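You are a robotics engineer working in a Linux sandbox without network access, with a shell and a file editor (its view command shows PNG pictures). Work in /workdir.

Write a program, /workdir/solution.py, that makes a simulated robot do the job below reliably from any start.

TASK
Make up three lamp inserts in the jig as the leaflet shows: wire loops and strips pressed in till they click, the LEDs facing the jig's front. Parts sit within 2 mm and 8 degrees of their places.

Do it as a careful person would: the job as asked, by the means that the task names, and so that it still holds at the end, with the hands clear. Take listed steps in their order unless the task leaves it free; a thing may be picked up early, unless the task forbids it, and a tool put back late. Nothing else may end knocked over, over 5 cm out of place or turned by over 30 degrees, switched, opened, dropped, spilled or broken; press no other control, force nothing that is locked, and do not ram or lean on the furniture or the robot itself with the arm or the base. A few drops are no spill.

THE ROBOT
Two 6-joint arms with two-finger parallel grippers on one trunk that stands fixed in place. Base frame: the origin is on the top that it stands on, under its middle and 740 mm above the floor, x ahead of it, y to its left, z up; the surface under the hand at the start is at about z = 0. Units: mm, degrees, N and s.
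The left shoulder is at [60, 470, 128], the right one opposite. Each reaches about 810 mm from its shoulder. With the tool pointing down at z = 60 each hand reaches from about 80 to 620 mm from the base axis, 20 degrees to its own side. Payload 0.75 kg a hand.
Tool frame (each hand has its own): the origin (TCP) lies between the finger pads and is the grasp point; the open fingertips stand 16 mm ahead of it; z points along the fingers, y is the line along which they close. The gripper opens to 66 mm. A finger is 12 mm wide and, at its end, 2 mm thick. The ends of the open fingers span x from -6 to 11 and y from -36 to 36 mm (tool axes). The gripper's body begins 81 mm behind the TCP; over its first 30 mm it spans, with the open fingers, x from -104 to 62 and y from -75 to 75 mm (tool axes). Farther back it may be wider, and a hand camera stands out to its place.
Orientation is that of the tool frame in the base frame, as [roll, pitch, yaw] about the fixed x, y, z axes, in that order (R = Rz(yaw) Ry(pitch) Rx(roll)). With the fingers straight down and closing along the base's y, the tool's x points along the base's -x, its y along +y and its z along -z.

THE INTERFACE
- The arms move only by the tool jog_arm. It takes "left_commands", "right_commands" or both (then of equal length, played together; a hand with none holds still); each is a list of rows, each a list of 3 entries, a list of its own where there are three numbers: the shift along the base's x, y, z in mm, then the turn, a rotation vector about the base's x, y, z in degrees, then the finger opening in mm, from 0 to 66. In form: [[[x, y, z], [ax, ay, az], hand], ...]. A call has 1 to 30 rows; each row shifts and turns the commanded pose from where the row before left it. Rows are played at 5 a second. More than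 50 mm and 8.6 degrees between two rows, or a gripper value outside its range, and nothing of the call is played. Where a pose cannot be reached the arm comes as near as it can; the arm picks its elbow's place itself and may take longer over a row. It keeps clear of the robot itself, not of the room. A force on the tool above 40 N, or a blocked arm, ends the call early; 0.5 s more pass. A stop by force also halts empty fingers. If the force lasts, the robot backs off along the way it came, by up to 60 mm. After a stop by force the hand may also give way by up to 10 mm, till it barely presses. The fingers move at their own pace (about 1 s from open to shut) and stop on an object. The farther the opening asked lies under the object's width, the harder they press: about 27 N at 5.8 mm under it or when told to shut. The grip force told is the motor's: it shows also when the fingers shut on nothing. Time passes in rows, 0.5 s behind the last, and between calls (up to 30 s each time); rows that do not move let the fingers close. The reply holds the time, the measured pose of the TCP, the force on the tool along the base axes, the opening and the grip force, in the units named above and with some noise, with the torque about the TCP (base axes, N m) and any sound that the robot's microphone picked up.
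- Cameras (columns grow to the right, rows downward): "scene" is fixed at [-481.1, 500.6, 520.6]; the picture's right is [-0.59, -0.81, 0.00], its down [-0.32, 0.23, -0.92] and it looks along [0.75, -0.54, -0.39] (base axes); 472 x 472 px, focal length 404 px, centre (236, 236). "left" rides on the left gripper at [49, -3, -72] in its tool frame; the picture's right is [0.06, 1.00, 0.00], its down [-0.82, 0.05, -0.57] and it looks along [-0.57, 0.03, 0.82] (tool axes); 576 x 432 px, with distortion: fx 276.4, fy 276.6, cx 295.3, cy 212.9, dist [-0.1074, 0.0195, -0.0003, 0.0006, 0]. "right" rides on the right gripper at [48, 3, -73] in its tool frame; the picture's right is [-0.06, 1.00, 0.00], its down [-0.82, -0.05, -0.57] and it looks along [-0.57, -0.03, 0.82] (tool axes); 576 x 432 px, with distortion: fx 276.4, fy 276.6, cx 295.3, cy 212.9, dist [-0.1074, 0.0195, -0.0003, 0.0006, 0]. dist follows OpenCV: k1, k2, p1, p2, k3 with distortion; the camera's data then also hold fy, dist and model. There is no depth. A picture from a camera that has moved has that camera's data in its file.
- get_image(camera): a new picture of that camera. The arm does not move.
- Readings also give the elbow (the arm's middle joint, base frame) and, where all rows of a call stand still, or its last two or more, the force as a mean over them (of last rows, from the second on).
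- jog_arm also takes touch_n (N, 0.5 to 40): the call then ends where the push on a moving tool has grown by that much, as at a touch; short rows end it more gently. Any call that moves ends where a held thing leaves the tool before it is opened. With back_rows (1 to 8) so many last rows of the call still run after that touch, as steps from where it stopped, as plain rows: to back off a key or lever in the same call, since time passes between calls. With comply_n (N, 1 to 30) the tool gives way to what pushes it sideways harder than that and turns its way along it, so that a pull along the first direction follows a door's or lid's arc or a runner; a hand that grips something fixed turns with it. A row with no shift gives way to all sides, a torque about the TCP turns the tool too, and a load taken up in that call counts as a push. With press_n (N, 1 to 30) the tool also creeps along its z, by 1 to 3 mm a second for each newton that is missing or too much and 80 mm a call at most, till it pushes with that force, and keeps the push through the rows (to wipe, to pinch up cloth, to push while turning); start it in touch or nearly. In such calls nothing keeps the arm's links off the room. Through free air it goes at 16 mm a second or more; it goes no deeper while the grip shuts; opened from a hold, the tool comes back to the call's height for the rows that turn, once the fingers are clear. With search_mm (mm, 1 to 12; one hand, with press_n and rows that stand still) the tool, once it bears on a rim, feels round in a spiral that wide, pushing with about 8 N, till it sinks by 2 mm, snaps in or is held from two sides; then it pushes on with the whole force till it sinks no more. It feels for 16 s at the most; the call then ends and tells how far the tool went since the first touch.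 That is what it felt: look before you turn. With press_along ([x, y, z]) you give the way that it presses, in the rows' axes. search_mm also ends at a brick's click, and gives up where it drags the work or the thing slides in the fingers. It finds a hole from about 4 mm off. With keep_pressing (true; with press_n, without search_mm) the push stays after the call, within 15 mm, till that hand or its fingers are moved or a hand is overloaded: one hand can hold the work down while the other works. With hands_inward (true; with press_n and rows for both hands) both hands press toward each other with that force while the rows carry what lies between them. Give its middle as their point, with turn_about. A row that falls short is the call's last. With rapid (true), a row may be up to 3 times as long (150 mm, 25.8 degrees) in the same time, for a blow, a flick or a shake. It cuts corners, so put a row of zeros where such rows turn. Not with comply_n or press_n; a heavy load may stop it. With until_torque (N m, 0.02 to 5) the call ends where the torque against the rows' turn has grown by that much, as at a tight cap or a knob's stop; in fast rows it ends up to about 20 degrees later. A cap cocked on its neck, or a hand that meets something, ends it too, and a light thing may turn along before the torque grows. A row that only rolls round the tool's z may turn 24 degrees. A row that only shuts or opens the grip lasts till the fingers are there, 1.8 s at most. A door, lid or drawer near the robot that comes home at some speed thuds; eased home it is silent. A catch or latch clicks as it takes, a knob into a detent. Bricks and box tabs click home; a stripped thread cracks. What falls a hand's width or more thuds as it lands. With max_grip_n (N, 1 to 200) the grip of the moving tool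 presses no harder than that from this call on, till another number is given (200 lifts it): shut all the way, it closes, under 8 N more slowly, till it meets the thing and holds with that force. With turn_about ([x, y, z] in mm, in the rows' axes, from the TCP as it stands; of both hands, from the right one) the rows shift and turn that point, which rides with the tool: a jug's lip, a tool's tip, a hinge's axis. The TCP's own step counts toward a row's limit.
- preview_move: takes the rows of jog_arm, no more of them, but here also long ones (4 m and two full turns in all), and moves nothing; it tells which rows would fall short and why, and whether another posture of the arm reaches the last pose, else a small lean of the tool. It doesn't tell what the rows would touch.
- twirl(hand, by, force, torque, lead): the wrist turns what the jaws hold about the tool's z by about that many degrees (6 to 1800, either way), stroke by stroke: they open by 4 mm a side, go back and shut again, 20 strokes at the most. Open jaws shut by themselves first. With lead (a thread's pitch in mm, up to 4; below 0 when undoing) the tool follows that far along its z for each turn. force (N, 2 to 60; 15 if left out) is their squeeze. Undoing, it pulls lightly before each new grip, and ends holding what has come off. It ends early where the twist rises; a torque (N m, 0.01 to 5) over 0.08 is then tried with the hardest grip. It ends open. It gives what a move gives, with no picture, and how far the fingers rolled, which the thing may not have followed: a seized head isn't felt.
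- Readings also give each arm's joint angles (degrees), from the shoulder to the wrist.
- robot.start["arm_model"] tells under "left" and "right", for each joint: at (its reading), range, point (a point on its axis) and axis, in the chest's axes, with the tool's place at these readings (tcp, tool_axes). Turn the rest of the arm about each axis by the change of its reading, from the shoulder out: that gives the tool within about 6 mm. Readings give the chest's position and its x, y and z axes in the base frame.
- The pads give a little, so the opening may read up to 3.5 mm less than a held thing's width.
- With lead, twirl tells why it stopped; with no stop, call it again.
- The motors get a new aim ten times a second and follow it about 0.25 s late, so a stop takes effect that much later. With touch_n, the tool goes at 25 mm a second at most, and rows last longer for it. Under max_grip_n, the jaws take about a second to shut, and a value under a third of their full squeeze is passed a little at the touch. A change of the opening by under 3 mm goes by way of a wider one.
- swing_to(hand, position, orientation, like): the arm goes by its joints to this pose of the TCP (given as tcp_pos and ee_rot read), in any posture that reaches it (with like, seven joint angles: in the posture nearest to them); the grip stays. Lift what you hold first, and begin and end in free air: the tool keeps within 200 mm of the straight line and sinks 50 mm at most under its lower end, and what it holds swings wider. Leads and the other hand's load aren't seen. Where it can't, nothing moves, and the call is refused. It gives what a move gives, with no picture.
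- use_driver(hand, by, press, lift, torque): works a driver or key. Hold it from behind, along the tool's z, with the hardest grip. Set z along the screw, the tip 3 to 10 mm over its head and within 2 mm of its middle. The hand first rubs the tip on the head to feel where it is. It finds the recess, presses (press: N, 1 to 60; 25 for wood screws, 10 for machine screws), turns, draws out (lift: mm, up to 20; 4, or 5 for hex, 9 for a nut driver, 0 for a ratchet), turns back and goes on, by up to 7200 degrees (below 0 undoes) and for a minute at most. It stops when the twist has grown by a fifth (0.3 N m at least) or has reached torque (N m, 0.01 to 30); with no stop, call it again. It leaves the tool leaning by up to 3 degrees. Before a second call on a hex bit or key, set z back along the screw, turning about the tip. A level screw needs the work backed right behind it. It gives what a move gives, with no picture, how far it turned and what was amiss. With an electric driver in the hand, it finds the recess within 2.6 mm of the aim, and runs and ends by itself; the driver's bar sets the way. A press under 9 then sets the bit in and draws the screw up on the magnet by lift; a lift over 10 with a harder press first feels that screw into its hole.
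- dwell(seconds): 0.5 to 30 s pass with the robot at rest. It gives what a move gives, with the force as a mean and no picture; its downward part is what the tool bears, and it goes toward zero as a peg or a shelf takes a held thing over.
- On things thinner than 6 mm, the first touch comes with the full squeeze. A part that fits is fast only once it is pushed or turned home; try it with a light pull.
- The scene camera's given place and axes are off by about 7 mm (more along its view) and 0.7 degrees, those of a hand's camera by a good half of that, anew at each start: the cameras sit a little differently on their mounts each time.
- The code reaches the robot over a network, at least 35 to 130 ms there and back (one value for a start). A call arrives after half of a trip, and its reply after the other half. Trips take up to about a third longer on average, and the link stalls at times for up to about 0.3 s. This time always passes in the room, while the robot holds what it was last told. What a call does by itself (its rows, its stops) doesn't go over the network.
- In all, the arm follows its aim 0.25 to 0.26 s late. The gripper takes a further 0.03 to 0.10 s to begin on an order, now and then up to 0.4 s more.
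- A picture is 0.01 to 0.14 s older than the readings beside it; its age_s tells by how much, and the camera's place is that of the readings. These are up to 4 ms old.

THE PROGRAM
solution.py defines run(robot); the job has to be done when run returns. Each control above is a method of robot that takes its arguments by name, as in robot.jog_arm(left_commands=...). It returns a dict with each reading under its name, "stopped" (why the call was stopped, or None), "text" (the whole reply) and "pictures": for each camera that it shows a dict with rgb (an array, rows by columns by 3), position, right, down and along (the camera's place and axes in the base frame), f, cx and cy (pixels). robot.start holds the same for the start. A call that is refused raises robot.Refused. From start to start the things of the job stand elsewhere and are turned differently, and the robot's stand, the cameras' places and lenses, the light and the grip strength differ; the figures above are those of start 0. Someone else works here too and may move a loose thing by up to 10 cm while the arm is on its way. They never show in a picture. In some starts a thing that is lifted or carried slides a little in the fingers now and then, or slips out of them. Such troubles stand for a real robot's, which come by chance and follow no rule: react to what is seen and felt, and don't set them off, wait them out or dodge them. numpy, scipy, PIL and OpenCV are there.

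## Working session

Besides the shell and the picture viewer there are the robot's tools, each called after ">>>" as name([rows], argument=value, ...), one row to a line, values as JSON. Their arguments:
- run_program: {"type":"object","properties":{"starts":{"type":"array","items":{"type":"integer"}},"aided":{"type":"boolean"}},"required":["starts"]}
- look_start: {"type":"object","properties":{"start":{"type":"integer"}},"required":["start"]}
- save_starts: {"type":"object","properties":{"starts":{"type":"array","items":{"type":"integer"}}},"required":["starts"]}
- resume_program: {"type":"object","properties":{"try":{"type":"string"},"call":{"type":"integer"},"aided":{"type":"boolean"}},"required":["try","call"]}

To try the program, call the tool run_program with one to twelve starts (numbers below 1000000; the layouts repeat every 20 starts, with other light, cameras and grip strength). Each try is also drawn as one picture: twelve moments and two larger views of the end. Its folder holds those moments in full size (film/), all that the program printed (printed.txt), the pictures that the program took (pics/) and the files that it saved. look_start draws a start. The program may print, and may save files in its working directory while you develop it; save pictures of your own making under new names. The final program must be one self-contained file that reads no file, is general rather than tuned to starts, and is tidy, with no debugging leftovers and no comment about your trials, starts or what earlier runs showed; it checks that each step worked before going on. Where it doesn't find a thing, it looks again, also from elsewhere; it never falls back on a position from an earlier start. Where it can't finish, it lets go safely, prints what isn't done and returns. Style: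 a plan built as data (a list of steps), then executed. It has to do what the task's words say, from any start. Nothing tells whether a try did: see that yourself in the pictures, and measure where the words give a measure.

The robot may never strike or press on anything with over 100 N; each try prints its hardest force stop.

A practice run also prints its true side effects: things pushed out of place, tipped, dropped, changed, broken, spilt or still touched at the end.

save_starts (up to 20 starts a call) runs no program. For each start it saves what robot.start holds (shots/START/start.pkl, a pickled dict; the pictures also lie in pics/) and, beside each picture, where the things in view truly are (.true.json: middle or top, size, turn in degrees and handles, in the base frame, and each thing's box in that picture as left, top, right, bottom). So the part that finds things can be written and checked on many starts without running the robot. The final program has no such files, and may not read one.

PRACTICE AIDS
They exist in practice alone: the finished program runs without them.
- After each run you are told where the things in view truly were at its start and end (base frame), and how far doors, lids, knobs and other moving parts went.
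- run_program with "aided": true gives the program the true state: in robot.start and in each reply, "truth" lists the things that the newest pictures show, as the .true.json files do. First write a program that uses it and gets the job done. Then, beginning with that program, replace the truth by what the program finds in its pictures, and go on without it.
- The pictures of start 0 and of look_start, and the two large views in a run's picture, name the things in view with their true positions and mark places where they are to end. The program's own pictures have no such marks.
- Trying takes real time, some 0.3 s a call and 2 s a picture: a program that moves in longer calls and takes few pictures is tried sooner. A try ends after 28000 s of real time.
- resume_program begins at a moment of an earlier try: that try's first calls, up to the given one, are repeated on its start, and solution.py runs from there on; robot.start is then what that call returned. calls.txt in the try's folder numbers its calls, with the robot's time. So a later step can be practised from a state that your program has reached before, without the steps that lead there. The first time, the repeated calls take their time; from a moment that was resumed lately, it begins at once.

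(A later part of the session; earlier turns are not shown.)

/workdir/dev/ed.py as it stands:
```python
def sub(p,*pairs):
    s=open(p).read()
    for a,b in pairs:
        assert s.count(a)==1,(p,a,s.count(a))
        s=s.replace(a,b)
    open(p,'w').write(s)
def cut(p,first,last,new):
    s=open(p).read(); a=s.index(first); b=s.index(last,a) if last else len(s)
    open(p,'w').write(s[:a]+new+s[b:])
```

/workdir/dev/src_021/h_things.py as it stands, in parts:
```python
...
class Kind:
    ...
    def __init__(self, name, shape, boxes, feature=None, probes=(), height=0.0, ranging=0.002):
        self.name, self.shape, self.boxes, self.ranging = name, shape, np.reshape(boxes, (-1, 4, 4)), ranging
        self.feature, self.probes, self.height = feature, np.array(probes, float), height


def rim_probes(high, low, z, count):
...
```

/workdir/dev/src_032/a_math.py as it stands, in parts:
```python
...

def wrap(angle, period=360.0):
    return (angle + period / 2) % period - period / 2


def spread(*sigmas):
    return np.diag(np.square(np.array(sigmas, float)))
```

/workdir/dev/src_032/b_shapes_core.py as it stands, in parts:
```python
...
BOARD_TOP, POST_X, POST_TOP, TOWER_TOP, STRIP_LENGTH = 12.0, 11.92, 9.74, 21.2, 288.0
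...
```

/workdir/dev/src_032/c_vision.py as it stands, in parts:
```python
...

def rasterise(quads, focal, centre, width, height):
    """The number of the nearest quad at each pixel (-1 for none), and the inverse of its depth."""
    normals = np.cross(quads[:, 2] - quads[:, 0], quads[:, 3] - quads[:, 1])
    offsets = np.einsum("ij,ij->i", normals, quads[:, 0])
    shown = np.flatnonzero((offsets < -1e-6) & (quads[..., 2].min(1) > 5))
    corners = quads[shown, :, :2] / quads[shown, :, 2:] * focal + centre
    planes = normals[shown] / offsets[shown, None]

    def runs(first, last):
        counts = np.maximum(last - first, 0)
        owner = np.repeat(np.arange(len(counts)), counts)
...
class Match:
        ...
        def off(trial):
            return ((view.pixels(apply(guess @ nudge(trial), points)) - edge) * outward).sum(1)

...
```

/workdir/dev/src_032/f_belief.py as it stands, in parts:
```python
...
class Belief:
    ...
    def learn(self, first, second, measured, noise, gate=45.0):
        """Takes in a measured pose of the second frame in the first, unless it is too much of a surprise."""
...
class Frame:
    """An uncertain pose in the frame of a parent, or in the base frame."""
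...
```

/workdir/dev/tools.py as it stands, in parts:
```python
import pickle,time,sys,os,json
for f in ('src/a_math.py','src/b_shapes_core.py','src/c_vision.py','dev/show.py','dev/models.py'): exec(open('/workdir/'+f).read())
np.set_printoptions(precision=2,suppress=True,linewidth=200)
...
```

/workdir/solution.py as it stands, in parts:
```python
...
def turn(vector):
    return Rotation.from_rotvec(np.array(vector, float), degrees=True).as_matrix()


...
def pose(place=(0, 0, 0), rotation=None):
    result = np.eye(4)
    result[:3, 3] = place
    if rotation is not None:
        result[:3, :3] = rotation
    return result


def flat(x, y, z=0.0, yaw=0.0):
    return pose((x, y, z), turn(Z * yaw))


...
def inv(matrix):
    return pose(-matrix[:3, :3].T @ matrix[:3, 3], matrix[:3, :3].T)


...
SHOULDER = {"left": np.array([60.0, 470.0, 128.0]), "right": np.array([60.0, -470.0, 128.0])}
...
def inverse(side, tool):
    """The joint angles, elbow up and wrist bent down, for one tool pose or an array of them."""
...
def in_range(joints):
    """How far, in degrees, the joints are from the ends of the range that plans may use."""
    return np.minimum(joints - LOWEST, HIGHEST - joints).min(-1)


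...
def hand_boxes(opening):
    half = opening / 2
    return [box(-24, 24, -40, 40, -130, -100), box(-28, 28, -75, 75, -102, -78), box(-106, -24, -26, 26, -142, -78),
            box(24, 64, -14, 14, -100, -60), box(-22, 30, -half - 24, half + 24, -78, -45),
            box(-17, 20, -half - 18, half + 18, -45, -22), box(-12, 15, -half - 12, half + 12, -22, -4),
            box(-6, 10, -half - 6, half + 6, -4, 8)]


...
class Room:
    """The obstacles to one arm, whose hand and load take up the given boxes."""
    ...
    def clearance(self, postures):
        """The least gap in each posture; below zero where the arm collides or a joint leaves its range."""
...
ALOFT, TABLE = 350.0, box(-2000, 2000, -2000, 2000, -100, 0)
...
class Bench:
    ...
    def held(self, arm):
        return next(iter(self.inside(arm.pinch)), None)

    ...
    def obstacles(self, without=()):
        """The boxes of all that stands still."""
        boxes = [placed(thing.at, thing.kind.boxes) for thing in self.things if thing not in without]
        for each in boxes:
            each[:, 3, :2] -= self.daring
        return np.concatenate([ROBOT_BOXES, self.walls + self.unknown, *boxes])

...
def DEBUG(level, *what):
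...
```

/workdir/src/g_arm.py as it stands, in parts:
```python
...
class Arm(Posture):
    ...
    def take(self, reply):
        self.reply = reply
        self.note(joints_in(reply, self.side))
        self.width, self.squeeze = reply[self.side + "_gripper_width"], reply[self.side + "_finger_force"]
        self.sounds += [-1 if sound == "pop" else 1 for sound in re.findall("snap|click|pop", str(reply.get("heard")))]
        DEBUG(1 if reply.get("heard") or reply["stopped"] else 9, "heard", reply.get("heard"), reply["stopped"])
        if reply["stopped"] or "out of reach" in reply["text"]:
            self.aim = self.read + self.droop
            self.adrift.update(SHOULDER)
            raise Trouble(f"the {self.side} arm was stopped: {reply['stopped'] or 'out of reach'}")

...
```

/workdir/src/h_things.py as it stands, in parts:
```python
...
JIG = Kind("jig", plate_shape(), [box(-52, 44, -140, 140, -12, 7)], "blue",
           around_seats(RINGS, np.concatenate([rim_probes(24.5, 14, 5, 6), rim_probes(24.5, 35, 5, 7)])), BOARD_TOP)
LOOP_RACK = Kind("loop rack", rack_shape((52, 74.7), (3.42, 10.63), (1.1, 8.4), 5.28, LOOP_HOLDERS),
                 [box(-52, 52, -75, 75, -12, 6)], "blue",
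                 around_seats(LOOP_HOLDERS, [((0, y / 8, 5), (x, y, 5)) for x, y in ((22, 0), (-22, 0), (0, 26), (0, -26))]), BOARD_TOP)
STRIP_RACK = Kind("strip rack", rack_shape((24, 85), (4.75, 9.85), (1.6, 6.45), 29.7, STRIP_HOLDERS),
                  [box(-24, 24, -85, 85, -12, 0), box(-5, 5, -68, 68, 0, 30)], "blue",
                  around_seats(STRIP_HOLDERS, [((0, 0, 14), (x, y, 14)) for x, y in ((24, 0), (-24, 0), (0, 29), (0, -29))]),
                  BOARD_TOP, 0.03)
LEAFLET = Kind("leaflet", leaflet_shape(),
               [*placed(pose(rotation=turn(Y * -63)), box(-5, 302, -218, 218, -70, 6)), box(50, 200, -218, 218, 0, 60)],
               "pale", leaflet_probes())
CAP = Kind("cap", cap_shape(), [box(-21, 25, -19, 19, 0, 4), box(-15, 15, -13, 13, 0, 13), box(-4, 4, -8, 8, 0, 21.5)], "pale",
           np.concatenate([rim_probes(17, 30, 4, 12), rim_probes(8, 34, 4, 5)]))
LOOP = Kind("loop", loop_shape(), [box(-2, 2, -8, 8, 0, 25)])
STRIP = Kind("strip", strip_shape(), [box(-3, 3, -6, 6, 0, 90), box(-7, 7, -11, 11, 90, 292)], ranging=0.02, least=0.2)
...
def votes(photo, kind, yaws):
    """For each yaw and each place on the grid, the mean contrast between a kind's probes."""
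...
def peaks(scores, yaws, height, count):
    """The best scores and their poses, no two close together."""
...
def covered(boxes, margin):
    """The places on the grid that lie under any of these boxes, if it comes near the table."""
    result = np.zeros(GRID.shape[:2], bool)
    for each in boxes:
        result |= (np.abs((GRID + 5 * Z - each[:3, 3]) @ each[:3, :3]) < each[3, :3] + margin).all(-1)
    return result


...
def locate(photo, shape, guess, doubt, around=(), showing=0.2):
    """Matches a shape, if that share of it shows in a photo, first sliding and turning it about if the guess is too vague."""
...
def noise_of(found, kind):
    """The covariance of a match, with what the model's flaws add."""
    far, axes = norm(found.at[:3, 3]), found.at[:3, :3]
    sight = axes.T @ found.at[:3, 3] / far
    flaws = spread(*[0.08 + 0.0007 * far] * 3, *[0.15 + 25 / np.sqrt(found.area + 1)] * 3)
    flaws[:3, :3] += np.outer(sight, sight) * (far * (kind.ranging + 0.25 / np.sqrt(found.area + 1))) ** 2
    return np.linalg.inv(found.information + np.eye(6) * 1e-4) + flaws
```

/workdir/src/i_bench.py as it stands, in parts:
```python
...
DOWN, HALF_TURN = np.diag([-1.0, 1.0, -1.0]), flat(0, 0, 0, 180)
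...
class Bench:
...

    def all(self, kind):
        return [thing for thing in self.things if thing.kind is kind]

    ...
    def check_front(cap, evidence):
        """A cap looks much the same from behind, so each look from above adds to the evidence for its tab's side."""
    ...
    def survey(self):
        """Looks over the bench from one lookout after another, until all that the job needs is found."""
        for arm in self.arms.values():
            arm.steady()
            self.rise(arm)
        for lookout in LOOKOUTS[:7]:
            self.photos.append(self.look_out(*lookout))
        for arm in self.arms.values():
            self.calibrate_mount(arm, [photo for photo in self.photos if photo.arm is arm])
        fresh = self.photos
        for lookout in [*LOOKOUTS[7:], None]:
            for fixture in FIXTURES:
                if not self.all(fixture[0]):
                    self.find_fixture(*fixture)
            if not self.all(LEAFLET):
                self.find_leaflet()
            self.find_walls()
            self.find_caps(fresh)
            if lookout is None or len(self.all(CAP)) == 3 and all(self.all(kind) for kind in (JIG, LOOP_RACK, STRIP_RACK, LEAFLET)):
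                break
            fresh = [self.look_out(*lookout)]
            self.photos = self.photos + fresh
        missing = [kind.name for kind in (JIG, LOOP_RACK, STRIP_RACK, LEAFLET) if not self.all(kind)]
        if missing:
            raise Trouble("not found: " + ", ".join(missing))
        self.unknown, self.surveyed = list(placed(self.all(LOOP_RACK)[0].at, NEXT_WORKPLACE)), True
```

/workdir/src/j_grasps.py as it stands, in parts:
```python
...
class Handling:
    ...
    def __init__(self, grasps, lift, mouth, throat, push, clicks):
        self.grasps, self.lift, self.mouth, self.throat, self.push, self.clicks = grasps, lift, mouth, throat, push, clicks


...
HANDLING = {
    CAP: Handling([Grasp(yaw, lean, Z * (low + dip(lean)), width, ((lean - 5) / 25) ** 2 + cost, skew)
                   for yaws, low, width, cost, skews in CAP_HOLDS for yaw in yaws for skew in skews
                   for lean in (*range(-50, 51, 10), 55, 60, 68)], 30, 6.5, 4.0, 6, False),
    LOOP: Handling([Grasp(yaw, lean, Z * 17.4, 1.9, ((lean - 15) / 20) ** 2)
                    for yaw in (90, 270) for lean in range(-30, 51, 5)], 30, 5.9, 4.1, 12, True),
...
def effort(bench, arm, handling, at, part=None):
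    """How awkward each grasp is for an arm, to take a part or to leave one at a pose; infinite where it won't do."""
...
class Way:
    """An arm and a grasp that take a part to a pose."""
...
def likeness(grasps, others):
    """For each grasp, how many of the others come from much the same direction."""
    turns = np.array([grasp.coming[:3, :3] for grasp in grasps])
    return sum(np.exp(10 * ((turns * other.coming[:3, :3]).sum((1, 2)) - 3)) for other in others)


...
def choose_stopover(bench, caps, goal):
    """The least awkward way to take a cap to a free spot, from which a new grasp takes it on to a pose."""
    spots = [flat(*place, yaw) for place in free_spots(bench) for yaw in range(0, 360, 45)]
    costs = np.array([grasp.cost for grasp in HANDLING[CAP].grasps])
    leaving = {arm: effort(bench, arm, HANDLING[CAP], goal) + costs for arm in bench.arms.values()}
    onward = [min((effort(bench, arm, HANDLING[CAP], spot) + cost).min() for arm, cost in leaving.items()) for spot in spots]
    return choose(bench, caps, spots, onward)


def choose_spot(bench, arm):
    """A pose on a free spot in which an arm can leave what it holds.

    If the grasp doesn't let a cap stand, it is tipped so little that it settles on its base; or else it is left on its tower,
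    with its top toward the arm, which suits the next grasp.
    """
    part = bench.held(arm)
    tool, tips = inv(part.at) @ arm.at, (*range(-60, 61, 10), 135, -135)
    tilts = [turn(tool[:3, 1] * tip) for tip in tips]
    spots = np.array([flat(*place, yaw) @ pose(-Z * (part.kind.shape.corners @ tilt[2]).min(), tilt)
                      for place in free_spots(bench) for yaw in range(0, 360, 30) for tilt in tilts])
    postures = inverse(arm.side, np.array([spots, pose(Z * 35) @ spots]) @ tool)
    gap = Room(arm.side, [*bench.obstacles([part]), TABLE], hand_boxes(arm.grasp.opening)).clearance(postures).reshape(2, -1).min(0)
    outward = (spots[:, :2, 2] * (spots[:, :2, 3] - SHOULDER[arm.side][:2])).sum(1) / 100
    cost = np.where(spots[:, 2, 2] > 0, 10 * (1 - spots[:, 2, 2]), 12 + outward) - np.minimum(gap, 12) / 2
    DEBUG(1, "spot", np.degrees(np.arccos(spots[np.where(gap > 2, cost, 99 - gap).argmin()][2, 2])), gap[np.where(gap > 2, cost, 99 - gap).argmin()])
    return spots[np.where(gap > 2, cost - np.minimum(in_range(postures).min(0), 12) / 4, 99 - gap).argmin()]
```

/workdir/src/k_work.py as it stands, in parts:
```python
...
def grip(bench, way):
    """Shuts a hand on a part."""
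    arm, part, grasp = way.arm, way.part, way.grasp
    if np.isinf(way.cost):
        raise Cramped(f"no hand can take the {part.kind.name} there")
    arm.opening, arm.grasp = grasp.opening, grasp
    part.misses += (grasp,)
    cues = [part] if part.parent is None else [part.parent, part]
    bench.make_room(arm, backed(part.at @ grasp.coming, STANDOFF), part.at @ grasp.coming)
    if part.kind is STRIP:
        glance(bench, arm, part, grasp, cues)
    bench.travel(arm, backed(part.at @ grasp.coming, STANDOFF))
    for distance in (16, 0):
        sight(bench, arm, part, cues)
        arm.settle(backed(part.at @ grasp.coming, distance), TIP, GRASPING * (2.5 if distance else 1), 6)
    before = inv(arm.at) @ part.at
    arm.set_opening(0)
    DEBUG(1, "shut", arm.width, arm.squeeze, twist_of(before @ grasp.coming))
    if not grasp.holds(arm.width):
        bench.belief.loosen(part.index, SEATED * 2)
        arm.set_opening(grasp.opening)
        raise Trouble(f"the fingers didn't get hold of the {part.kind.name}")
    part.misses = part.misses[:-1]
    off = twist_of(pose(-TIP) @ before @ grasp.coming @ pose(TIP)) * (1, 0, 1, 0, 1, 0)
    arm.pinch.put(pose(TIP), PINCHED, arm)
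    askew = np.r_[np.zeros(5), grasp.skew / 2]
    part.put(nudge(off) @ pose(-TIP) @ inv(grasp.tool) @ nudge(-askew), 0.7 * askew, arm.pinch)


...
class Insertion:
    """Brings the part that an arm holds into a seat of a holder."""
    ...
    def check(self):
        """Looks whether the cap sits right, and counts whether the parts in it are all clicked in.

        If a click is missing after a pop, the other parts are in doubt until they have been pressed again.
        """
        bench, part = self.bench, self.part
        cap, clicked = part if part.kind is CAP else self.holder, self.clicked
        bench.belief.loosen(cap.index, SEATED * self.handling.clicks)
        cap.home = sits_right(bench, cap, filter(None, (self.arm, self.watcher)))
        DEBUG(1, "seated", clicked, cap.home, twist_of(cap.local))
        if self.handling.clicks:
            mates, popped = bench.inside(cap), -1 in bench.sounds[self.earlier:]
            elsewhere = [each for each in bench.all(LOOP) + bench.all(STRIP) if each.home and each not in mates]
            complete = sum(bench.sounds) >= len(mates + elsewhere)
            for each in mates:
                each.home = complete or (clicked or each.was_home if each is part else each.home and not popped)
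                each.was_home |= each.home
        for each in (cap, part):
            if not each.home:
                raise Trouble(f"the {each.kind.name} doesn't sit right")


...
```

```bash
cd /workdir; cat > /tmp/e3.py <<'EOF'
exec(open('/workdir/dev/ed.py').read())
cut('src/j_grasps.py','    part = bench.held(arm)\n    tool, tips',None,'''    part = bench.held(arm)
    tool = inv(part.at) @ arm.at
    tilts = [turn(tool[:3, 1] * tip) for tip in (*range(-60, 61, 10), 135, -135)]
    spots = np.array([flat(*place, yaw) @ pose(-Z * (part.kind.shape.corners @ tilt[2]).min(), tilt)
                      for place in free_spots(bench) for yaw in range(0, 360, 30) for tilt in tilts])
    postures = inverse(arm.side, np.array([spots, pose(Z * 35) @ spots]) @ tool)
    room = Room(arm.side, [*bench.obstacles([part]), TABLE], hand_boxes(arm.grasp.opening))
    gap, margin = room.clearance(postures).reshape(2, -1).min(0), in_range(postures).min(0)
    outward = (spots[:, :2, 2] * (spots[:, :2, 3] - SHOULDER[arm.side][:2])).sum(1) / 100
    cost = np.where(spots[:, 2, 2] > 0, 10 * (1 - spots[:, 2, 2]), 12 + outward) - np.minimum(gap, 12) / 2 - np.minimum(margin, 12) / 4
    DEBUG(1, "spot", np.degrees(np.arccos(spots[np.where(gap > 2, cost, 99 - gap).argmin()][2, 2])), gap[np.where(gap > 2, cost, 99 - gap).argmin()])
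    return spots[np.where(gap > 2, cost, 99 - gap).argmin()]
''')
EOF
python3 /tmp/e3.py
cat > dev/final.sh <<'EOF'
#!/bin/bash
cd /workdir; cat src/*.py | grep -vE '^\s*DEBUG\(' > solution.py; python3 -m py_compile solution.py; python3 dev/lint.py solution.py
EOF
cat > dev/lint.py <<'EOF'
import ast,sys,re,collections
src=open(sys.argv[1]).read(); tree=ast.parse(src)
words=collections.Counter(re.findall(r'[A-Za-z_]\w*',src))
loads={n.id for n in ast.walk(tree) if isinstance(n,ast.Name) and isinstance(n.ctx,ast.Load)}
aloads={n.attr for n in ast.walk(tree) if isinstance(n,ast.Attribute) and isinstance(n.ctx,ast.Load)}
for n in ast.walk(tree):
    if isinstance(n,(ast.FunctionDef,ast.ClassDef)) and n.name not in loads|aloads and n.name not in('run','__init__'): print('unused def',n.name)
    if isinstance(n,ast.Attribute) and isinstance(n.ctx,ast.Store) and n.attr not in aloads: print('unused attr',n.attr,n.lineno)
    if isinstance(n,ast.FunctionDef):
        st={m.id for m in ast.walk(n) if isinstance(m,ast.Name) and isinstance(m.ctx,ast.Store)}|{a.arg for a in n.args.args}
        ld={m.id for m in ast.walk(n) if isinstance(m,ast.Name) and isinstance(m.ctx,ast.Load)}
        for v in st-ld-{'_','self'}: print('unused local',n.name,v)
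for n in tree.body:
    if isinstance(n,ast.Assign):
        for m in ast.walk(n.targets[0]):
            if isinstance(m,ast.Name) and m.id not in loads: print('unused global',m.id)
for k,l in enumerate(src.split('\n'),1):
    if len(l)>135: print('long',k,len(l))
print(len(src.split('\n')),'lines', 'DEBUG' in src)
EOF
chmod +x dev/final.sh; dev/final.sh
```

```text
unused def wrap
unused local votes total
unused def on_level
unused local ready bench
unused attr reply 868
unused attr squeeze 870
long 233 138
long 1078 136
long 1383 159
long 1637 137
long 2082 138
2114 lines False
```

```bash
cd /workdir; grep -n "wrap(\|on_level" dev/*.py | cut -c1-80 | head; for n in 233 1078 1383 1637 2082; do sed -n ${n}p solution.py; done; awk 'length>125' solution.py | wc -l;  awk 'length>120' solution.py | wc -l
```

```text
    edges = (((16.74, 20.05, -25), (8.57, 2.05, 16), 24), ((7.7, 0, 16), (-0.4, 0, 16), 5), ((-1.28, -0.09, 16), (-21.65, 5.61, -40), 24))
                 around_seats(LOOP_HOLDERS, [((0, y / 8, 5), (x, y, 5)) for x, y in ((22, 0), (-22, 0), (0, 26), (0, -26))]), BOARD_TOP)
        good = found.score > thing.kind.least + stricter and found.gain > 0.15 and self.belief.learn(photo, thing, found.at, noise_of(found, thing.kind), gate)
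            ways += [Way((taking + cost).min(), arm, part, grasps[(taking + cost).argmin()], goal) for cost, goal in zip(leaving, goals)]
        + [Fit(name, LOOP, ring, pose((x, 0, 3.8))) for ring in (2, 1, 0) for name, x in (("back loop", -POST_X), ("front loop", POST_X))]
37
63
```

```bash
cd /workdir; cat > /tmp/e4.py <<'EOF'
exec(open('/workdir/dev/ed.py').read())
sub('src/a_math.py',('''def wrap(angle, period=360.0):
    return (angle + period / 2) % period - period / 2


''',''))
cut('src/c_vision.py','\n    def on_level','\n\ndef rasterise','')
sub('src/g_arm.py',('''        self.reply = reply
''','''        DEBUG(9, setattr(self, "reply", reply))
'''),
 ('''        self.width, self.squeeze = reply[self.side + "_gripper_width"], reply[self.side + "_finger_force"]
''','''        self.width = reply[self.side + "_gripper_width"]
'''))
sub('src/k_work.py',('arm.width, arm.squeeze,','arm.width, arm.reply[arm.side + "_finger_force"],'))
EOF
python3 /tmp/e4.py; grep -nE '^.{129,}$' src/*.py | grep -v 'DEBUG('
```

```text
src/b_shapes_parts.py:99:    edges = (((16.74, 20.05, -25), (8.57, 2.05, 16), 24), ((7.7, 0, 16), (-0.4, 0, 16), 5), ((-1.28, -0.09, 16), (-21.65, 5.61, -40), 24))
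src/h_things.py:19:        self.feature, self.probes, self.height, self.ranging, self.least = feature, np.array(probes, float), height, ranging, least
src/h_things.py:44:                 around_seats(LOOP_HOLDERS, [((0, y / 8, 5), (x, y, 5)) for x, y in ((22, 0), (-22, 0), (0, 26), (0, -26))]), BOARD_TOP)
src/i_bench.py:182:        """Matches a thing, with all that is fixed to it, where it is expected. The better the match, the more it may surprise."""
src/i_bench.py:194:        good = found.score > thing.kind.least + stricter and found.gain > 0.15 and self.belief.learn(photo, thing, found.at, noise_of(found, thing.kind), gate)
src/i_bench.py:198:            self.check_front(thing, found.score - locate(photo, shape, found.at @ HALF_TURN, spread(*[0.3] * 5, 2), around).score)
src/i_bench.py:256:        hints = [(score, at, photo) for photo in self.photos for score, at in peaks(votes(photo, kind, yaws), yaws, kind.height, 2)]
src/i_bench.py:316:        taken = covered(self.obstacles([thing for thing in self.things if fallen and thing.kind in (JIG, LOOP_RACK, STRIP_RACK)]), 8)
src/i_bench.py:317:        hints = [(score, at[:3, 3], photo) for photo in photos for score, at in peaks(votes(photo, CAP, [0]) * ~taken, [0], 0, 4)]
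src/i_bench.py:347:            if lookout is None or len(self.all(CAP)) == 3 and all(self.all(kind) for kind in (JIG, LOOP_RACK, STRIP_RACK, LEAFLET)):
src/j_grasps.py:47:    STRIP: Handling([Grasp(yaw, lean, turn(Z * yaw) @ (2.5, 0, height), 1.8, ((lean - 60) / 15) ** 2 + ((height - 50) / 20) ** 2)
src/j_grasps.py:50:BY_RIM = Handling([Grasp(yaw, lean, Z * 1.9 + turn(Z * yaw) @ turn(Y * -lean) @ Z * -4.5, 42.0, (abs(lean) - 60) / 8 + (lean < 0))
src/j_grasps.py:98:            taking = effort(bench, arm, handling, part.at, part) + [grasp.cost for grasp in grasps] + 4 * likeness(grasps, part.misses)
src/j_grasps.py:99:            ways += [Way((taking + cost).min(), arm, part, grasps[(taking + cost).argmin()], goal) for cost, goal in zip(leaving, goals)]
src/j_grasps.py:134:    cost = np.where(spots[:, 2, 2] > 0, 10 * (1 - spots[:, 2, 2]), 12 + outward) - np.minimum(gap, 12) / 2 - np.minimum(margin, 12) / 4
src/k_work.py:162:        """Pushes the part down, the harder the longer it sticks, till it sits firmly; then eases off. Tells whether it is home."""
src/k_work.py:277:    insertion = Insertion(bench, arm, Frame(bench.belief, pose(spot[:3, 3]), np.zeros(6)), pose(rotation=spot[:3, :3]), HANDLING[CAP])
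src/k_work.py:419:        + [Fit(name, LOOP, ring, pose((x, 0, 3.8))) for ring in (2, 1, 0) for name, x in (("back loop", -POST_X), ("front loop", POST_X))]
```

```bash
cd /workdir; cat > /tmp/e5.py <<'EOF'
exec(open('/workdir/dev/ed.py').read())
sub('src/b_shapes_parts.py',('''((7.7, 0, 16), (-0.4, 0, 16), 5), ((-1.28''','''((7.7, 0, 16), (-0.4, 0, 16), 5),
             ((-1.28'''))
sub('src/h_things.py',('''        self.feature, self.probes, self.height, self.ranging, self.least = feature, np.array(probes, float), height, ranging, least
''','''        self.feature, self.probes, self.height = feature, np.array(probes, float), height
        self.ranging, self.least = ranging, least
'''),('''(0, 26), (0, -26))]), BOARD_TOP)''','''(0, 26), (0, -26))]),
                 BOARD_TOP)'''))
sub('src/i_bench.py',
('''"""Matches a thing, with all that is fixed to it, where it is expected. The better the match, the more it may surprise."""''',
 '''"""Matches a thing, with all that is fixed to it, where it is expected. A better match may be a greater surprise."""'''),
('''        good = found.score > thing.kind.least + stricter and found.gain > 0.15 and self.belief.learn(photo, thing, found.at, noise_of(found, thing.kind), gate)
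''','''        clear = found.score > thing.kind.least + stricter and found.gain > 0.15
        good = clear and self.belief.learn(photo, thing, found.at, noise_of(found, thing.kind), gate)
'''),
('''            self.check_front(thing, found.score - locate(photo, shape, found.at @ HALF_TURN, spread(*[0.3] * 5, 2), around).score)
''','''            from_behind = locate(photo, shape, found.at @ HALF_TURN, spread(*[0.3] * 5, 2), around)
            self.check_front(thing, found.score - from_behind.score)
'''),
('''        hints = [(score, at, photo) for photo in self.photos for score, at in peaks(votes(photo, kind, yaws), yaws, kind.height, 2)]
''','''        hints = [(score, at, photo) for photo in self.photos
                 for score, at in peaks(votes(photo, kind, yaws), yaws, kind.height, 2)]
'''),
('''        taken = covered(self.obstacles([thing for thing in self.things if fallen and thing.kind in (JIG, LOOP_RACK, STRIP_RACK)]), 8)
        hints = [(score, at[:3, 3], photo) for photo in photos for score, at in peaks(votes(photo, CAP, [0]) * ~taken, [0], 0, 4)]
''','''        free = ~covered(self.obstacles(self.all(JIG, LOOP_RACK, STRIP_RACK) if fallen else ()), 8)
        hints = [(score, at[:3, 3], photo) for photo in photos
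                 for score, at in peaks(votes(photo, CAP, [0]) * free, [0], 0, 4)]
'''),
('''    def all(self, kind):
        return [thing for thing in self.things if thing.kind is kind]''','''    def all(self, *kinds):
        return [thing for thing in self.things if thing.kind in kinds]'''),
('''            if lookout is None or len(self.all(CAP)) == 3 and all(self.all(kind) for kind in (JIG, LOOP_RACK, STRIP_RACK, LEAFLET)):
''','''            missing = [kind.name for kind in (JIG, LOOP_RACK, STRIP_RACK, LEAFLET) if not self.all(kind)]
            if lookout is None or len(self.all(CAP)) == 3 and not missing:
'''),
('''        missing = [kind.name for kind in (JIG, LOOP_RACK, STRIP_RACK, LEAFLET) if not self.all(kind)]
        if missing:''','''        if missing:'''))
sub('src/j_grasps.py',
('''1.8, ((lean - 60) / 15) ** 2 + ((height - 50) / 20) ** 2)
''','''1.8,
                           ((lean - 60) / 15) ** 2 + ((height - 50) / 20) ** 2)
'''),
('''42.0, (abs(lean) - 60) / 8 + (lean < 0))
''','''42.0,
                         (abs(lean) - 60) / 8 + (lean < 0))
'''),
('''            taking = effort(bench, arm, handling, part.at, part) + [grasp.cost for grasp in grasps] + 4 * likeness(grasps, part.misses)
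            ways += [Way((taking + cost).min(), arm, part, grasps[(taking + cost).argmin()], goal) for cost, goal in zip(leaving, goals)]
''','''            taking = effort(bench, arm, handling, part.at, part) + handling.costs + 4 * likeness(grasps, part.misses)
            ways += [Way(cost.min(), arm, part, grasps[cost.argmin()], goal) for cost, goal in zip(taking + leaving, goals)]
'''),
('''        self.grasps, self.lift, self.mouth, self.throat, self.push, self.clicks = grasps, lift, mouth, throat, push, clicks
''','''        self.grasps, self.costs = grasps, np.array([grasp.cost for grasp in grasps])
        self.lift, self.mouth, self.throat, self.push, self.clicks = lift, mouth, throat, push, clicks
'''),
('''    costs = np.array([grasp.cost for grasp in HANDLING[CAP].grasps])
    leaving = {arm: effort(bench, arm, HANDLING[CAP], goal) + costs for arm in bench.arms.values()}
''','''    leaving = {arm: effort(bench, arm, HANDLING[CAP], goal) + HANDLING[CAP].costs for arm in bench.arms.values()}
'''),
('''    gap, margin = room.clearance(postures).reshape(2, -1).min(0), in_range(postures).min(0)
''','''    gap = room.clearance(postures).reshape(2, -1).min(0)
    ease = np.minimum(gap, 12) / 2 + np.minimum(in_range(postures).min(0), 12) / 4
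'''),
(''' - np.minimum(gap, 12) / 2 - np.minimum(margin, 12) / 4
''',''' - ease
'''))
sub('src/k_work.py',
('''"""Pushes the part down, the harder the longer it sticks, till it sits firmly; then eases off. Tells whether it is home."""''',
 '''"""Pushes the part down, harder while it sticks, till it sits firmly; then eases off. Tells whether it is home."""'''),
('''    insertion = Insertion(bench, arm, Frame(bench.belief, pose(spot[:3, 3]), np.zeros(6)), pose(rotation=spot[:3, :3]), HANDLING[CAP])
''','''    place = Frame(bench.belief, pose(spot[:3, 3]), np.zeros(6))
    insertion = Insertion(bench, arm, place, inv(place.at) @ spot, HANDLING[CAP])
'''),
('''for ring in (2, 1, 0) for name, x in (("back''','''for ring in (2, 1, 0)
           for name, x in (("back'''),
('bench.all(LOOP) + bench.all(STRIP)','bench.all(LOOP, STRIP)'))
EOF
python3 /tmp/e5.py; dev/final.sh; dev/build.sh 99 0; cp -r src dev/src_036
```

```text
unused local votes total
unused local ready bench
2116 lines False
```

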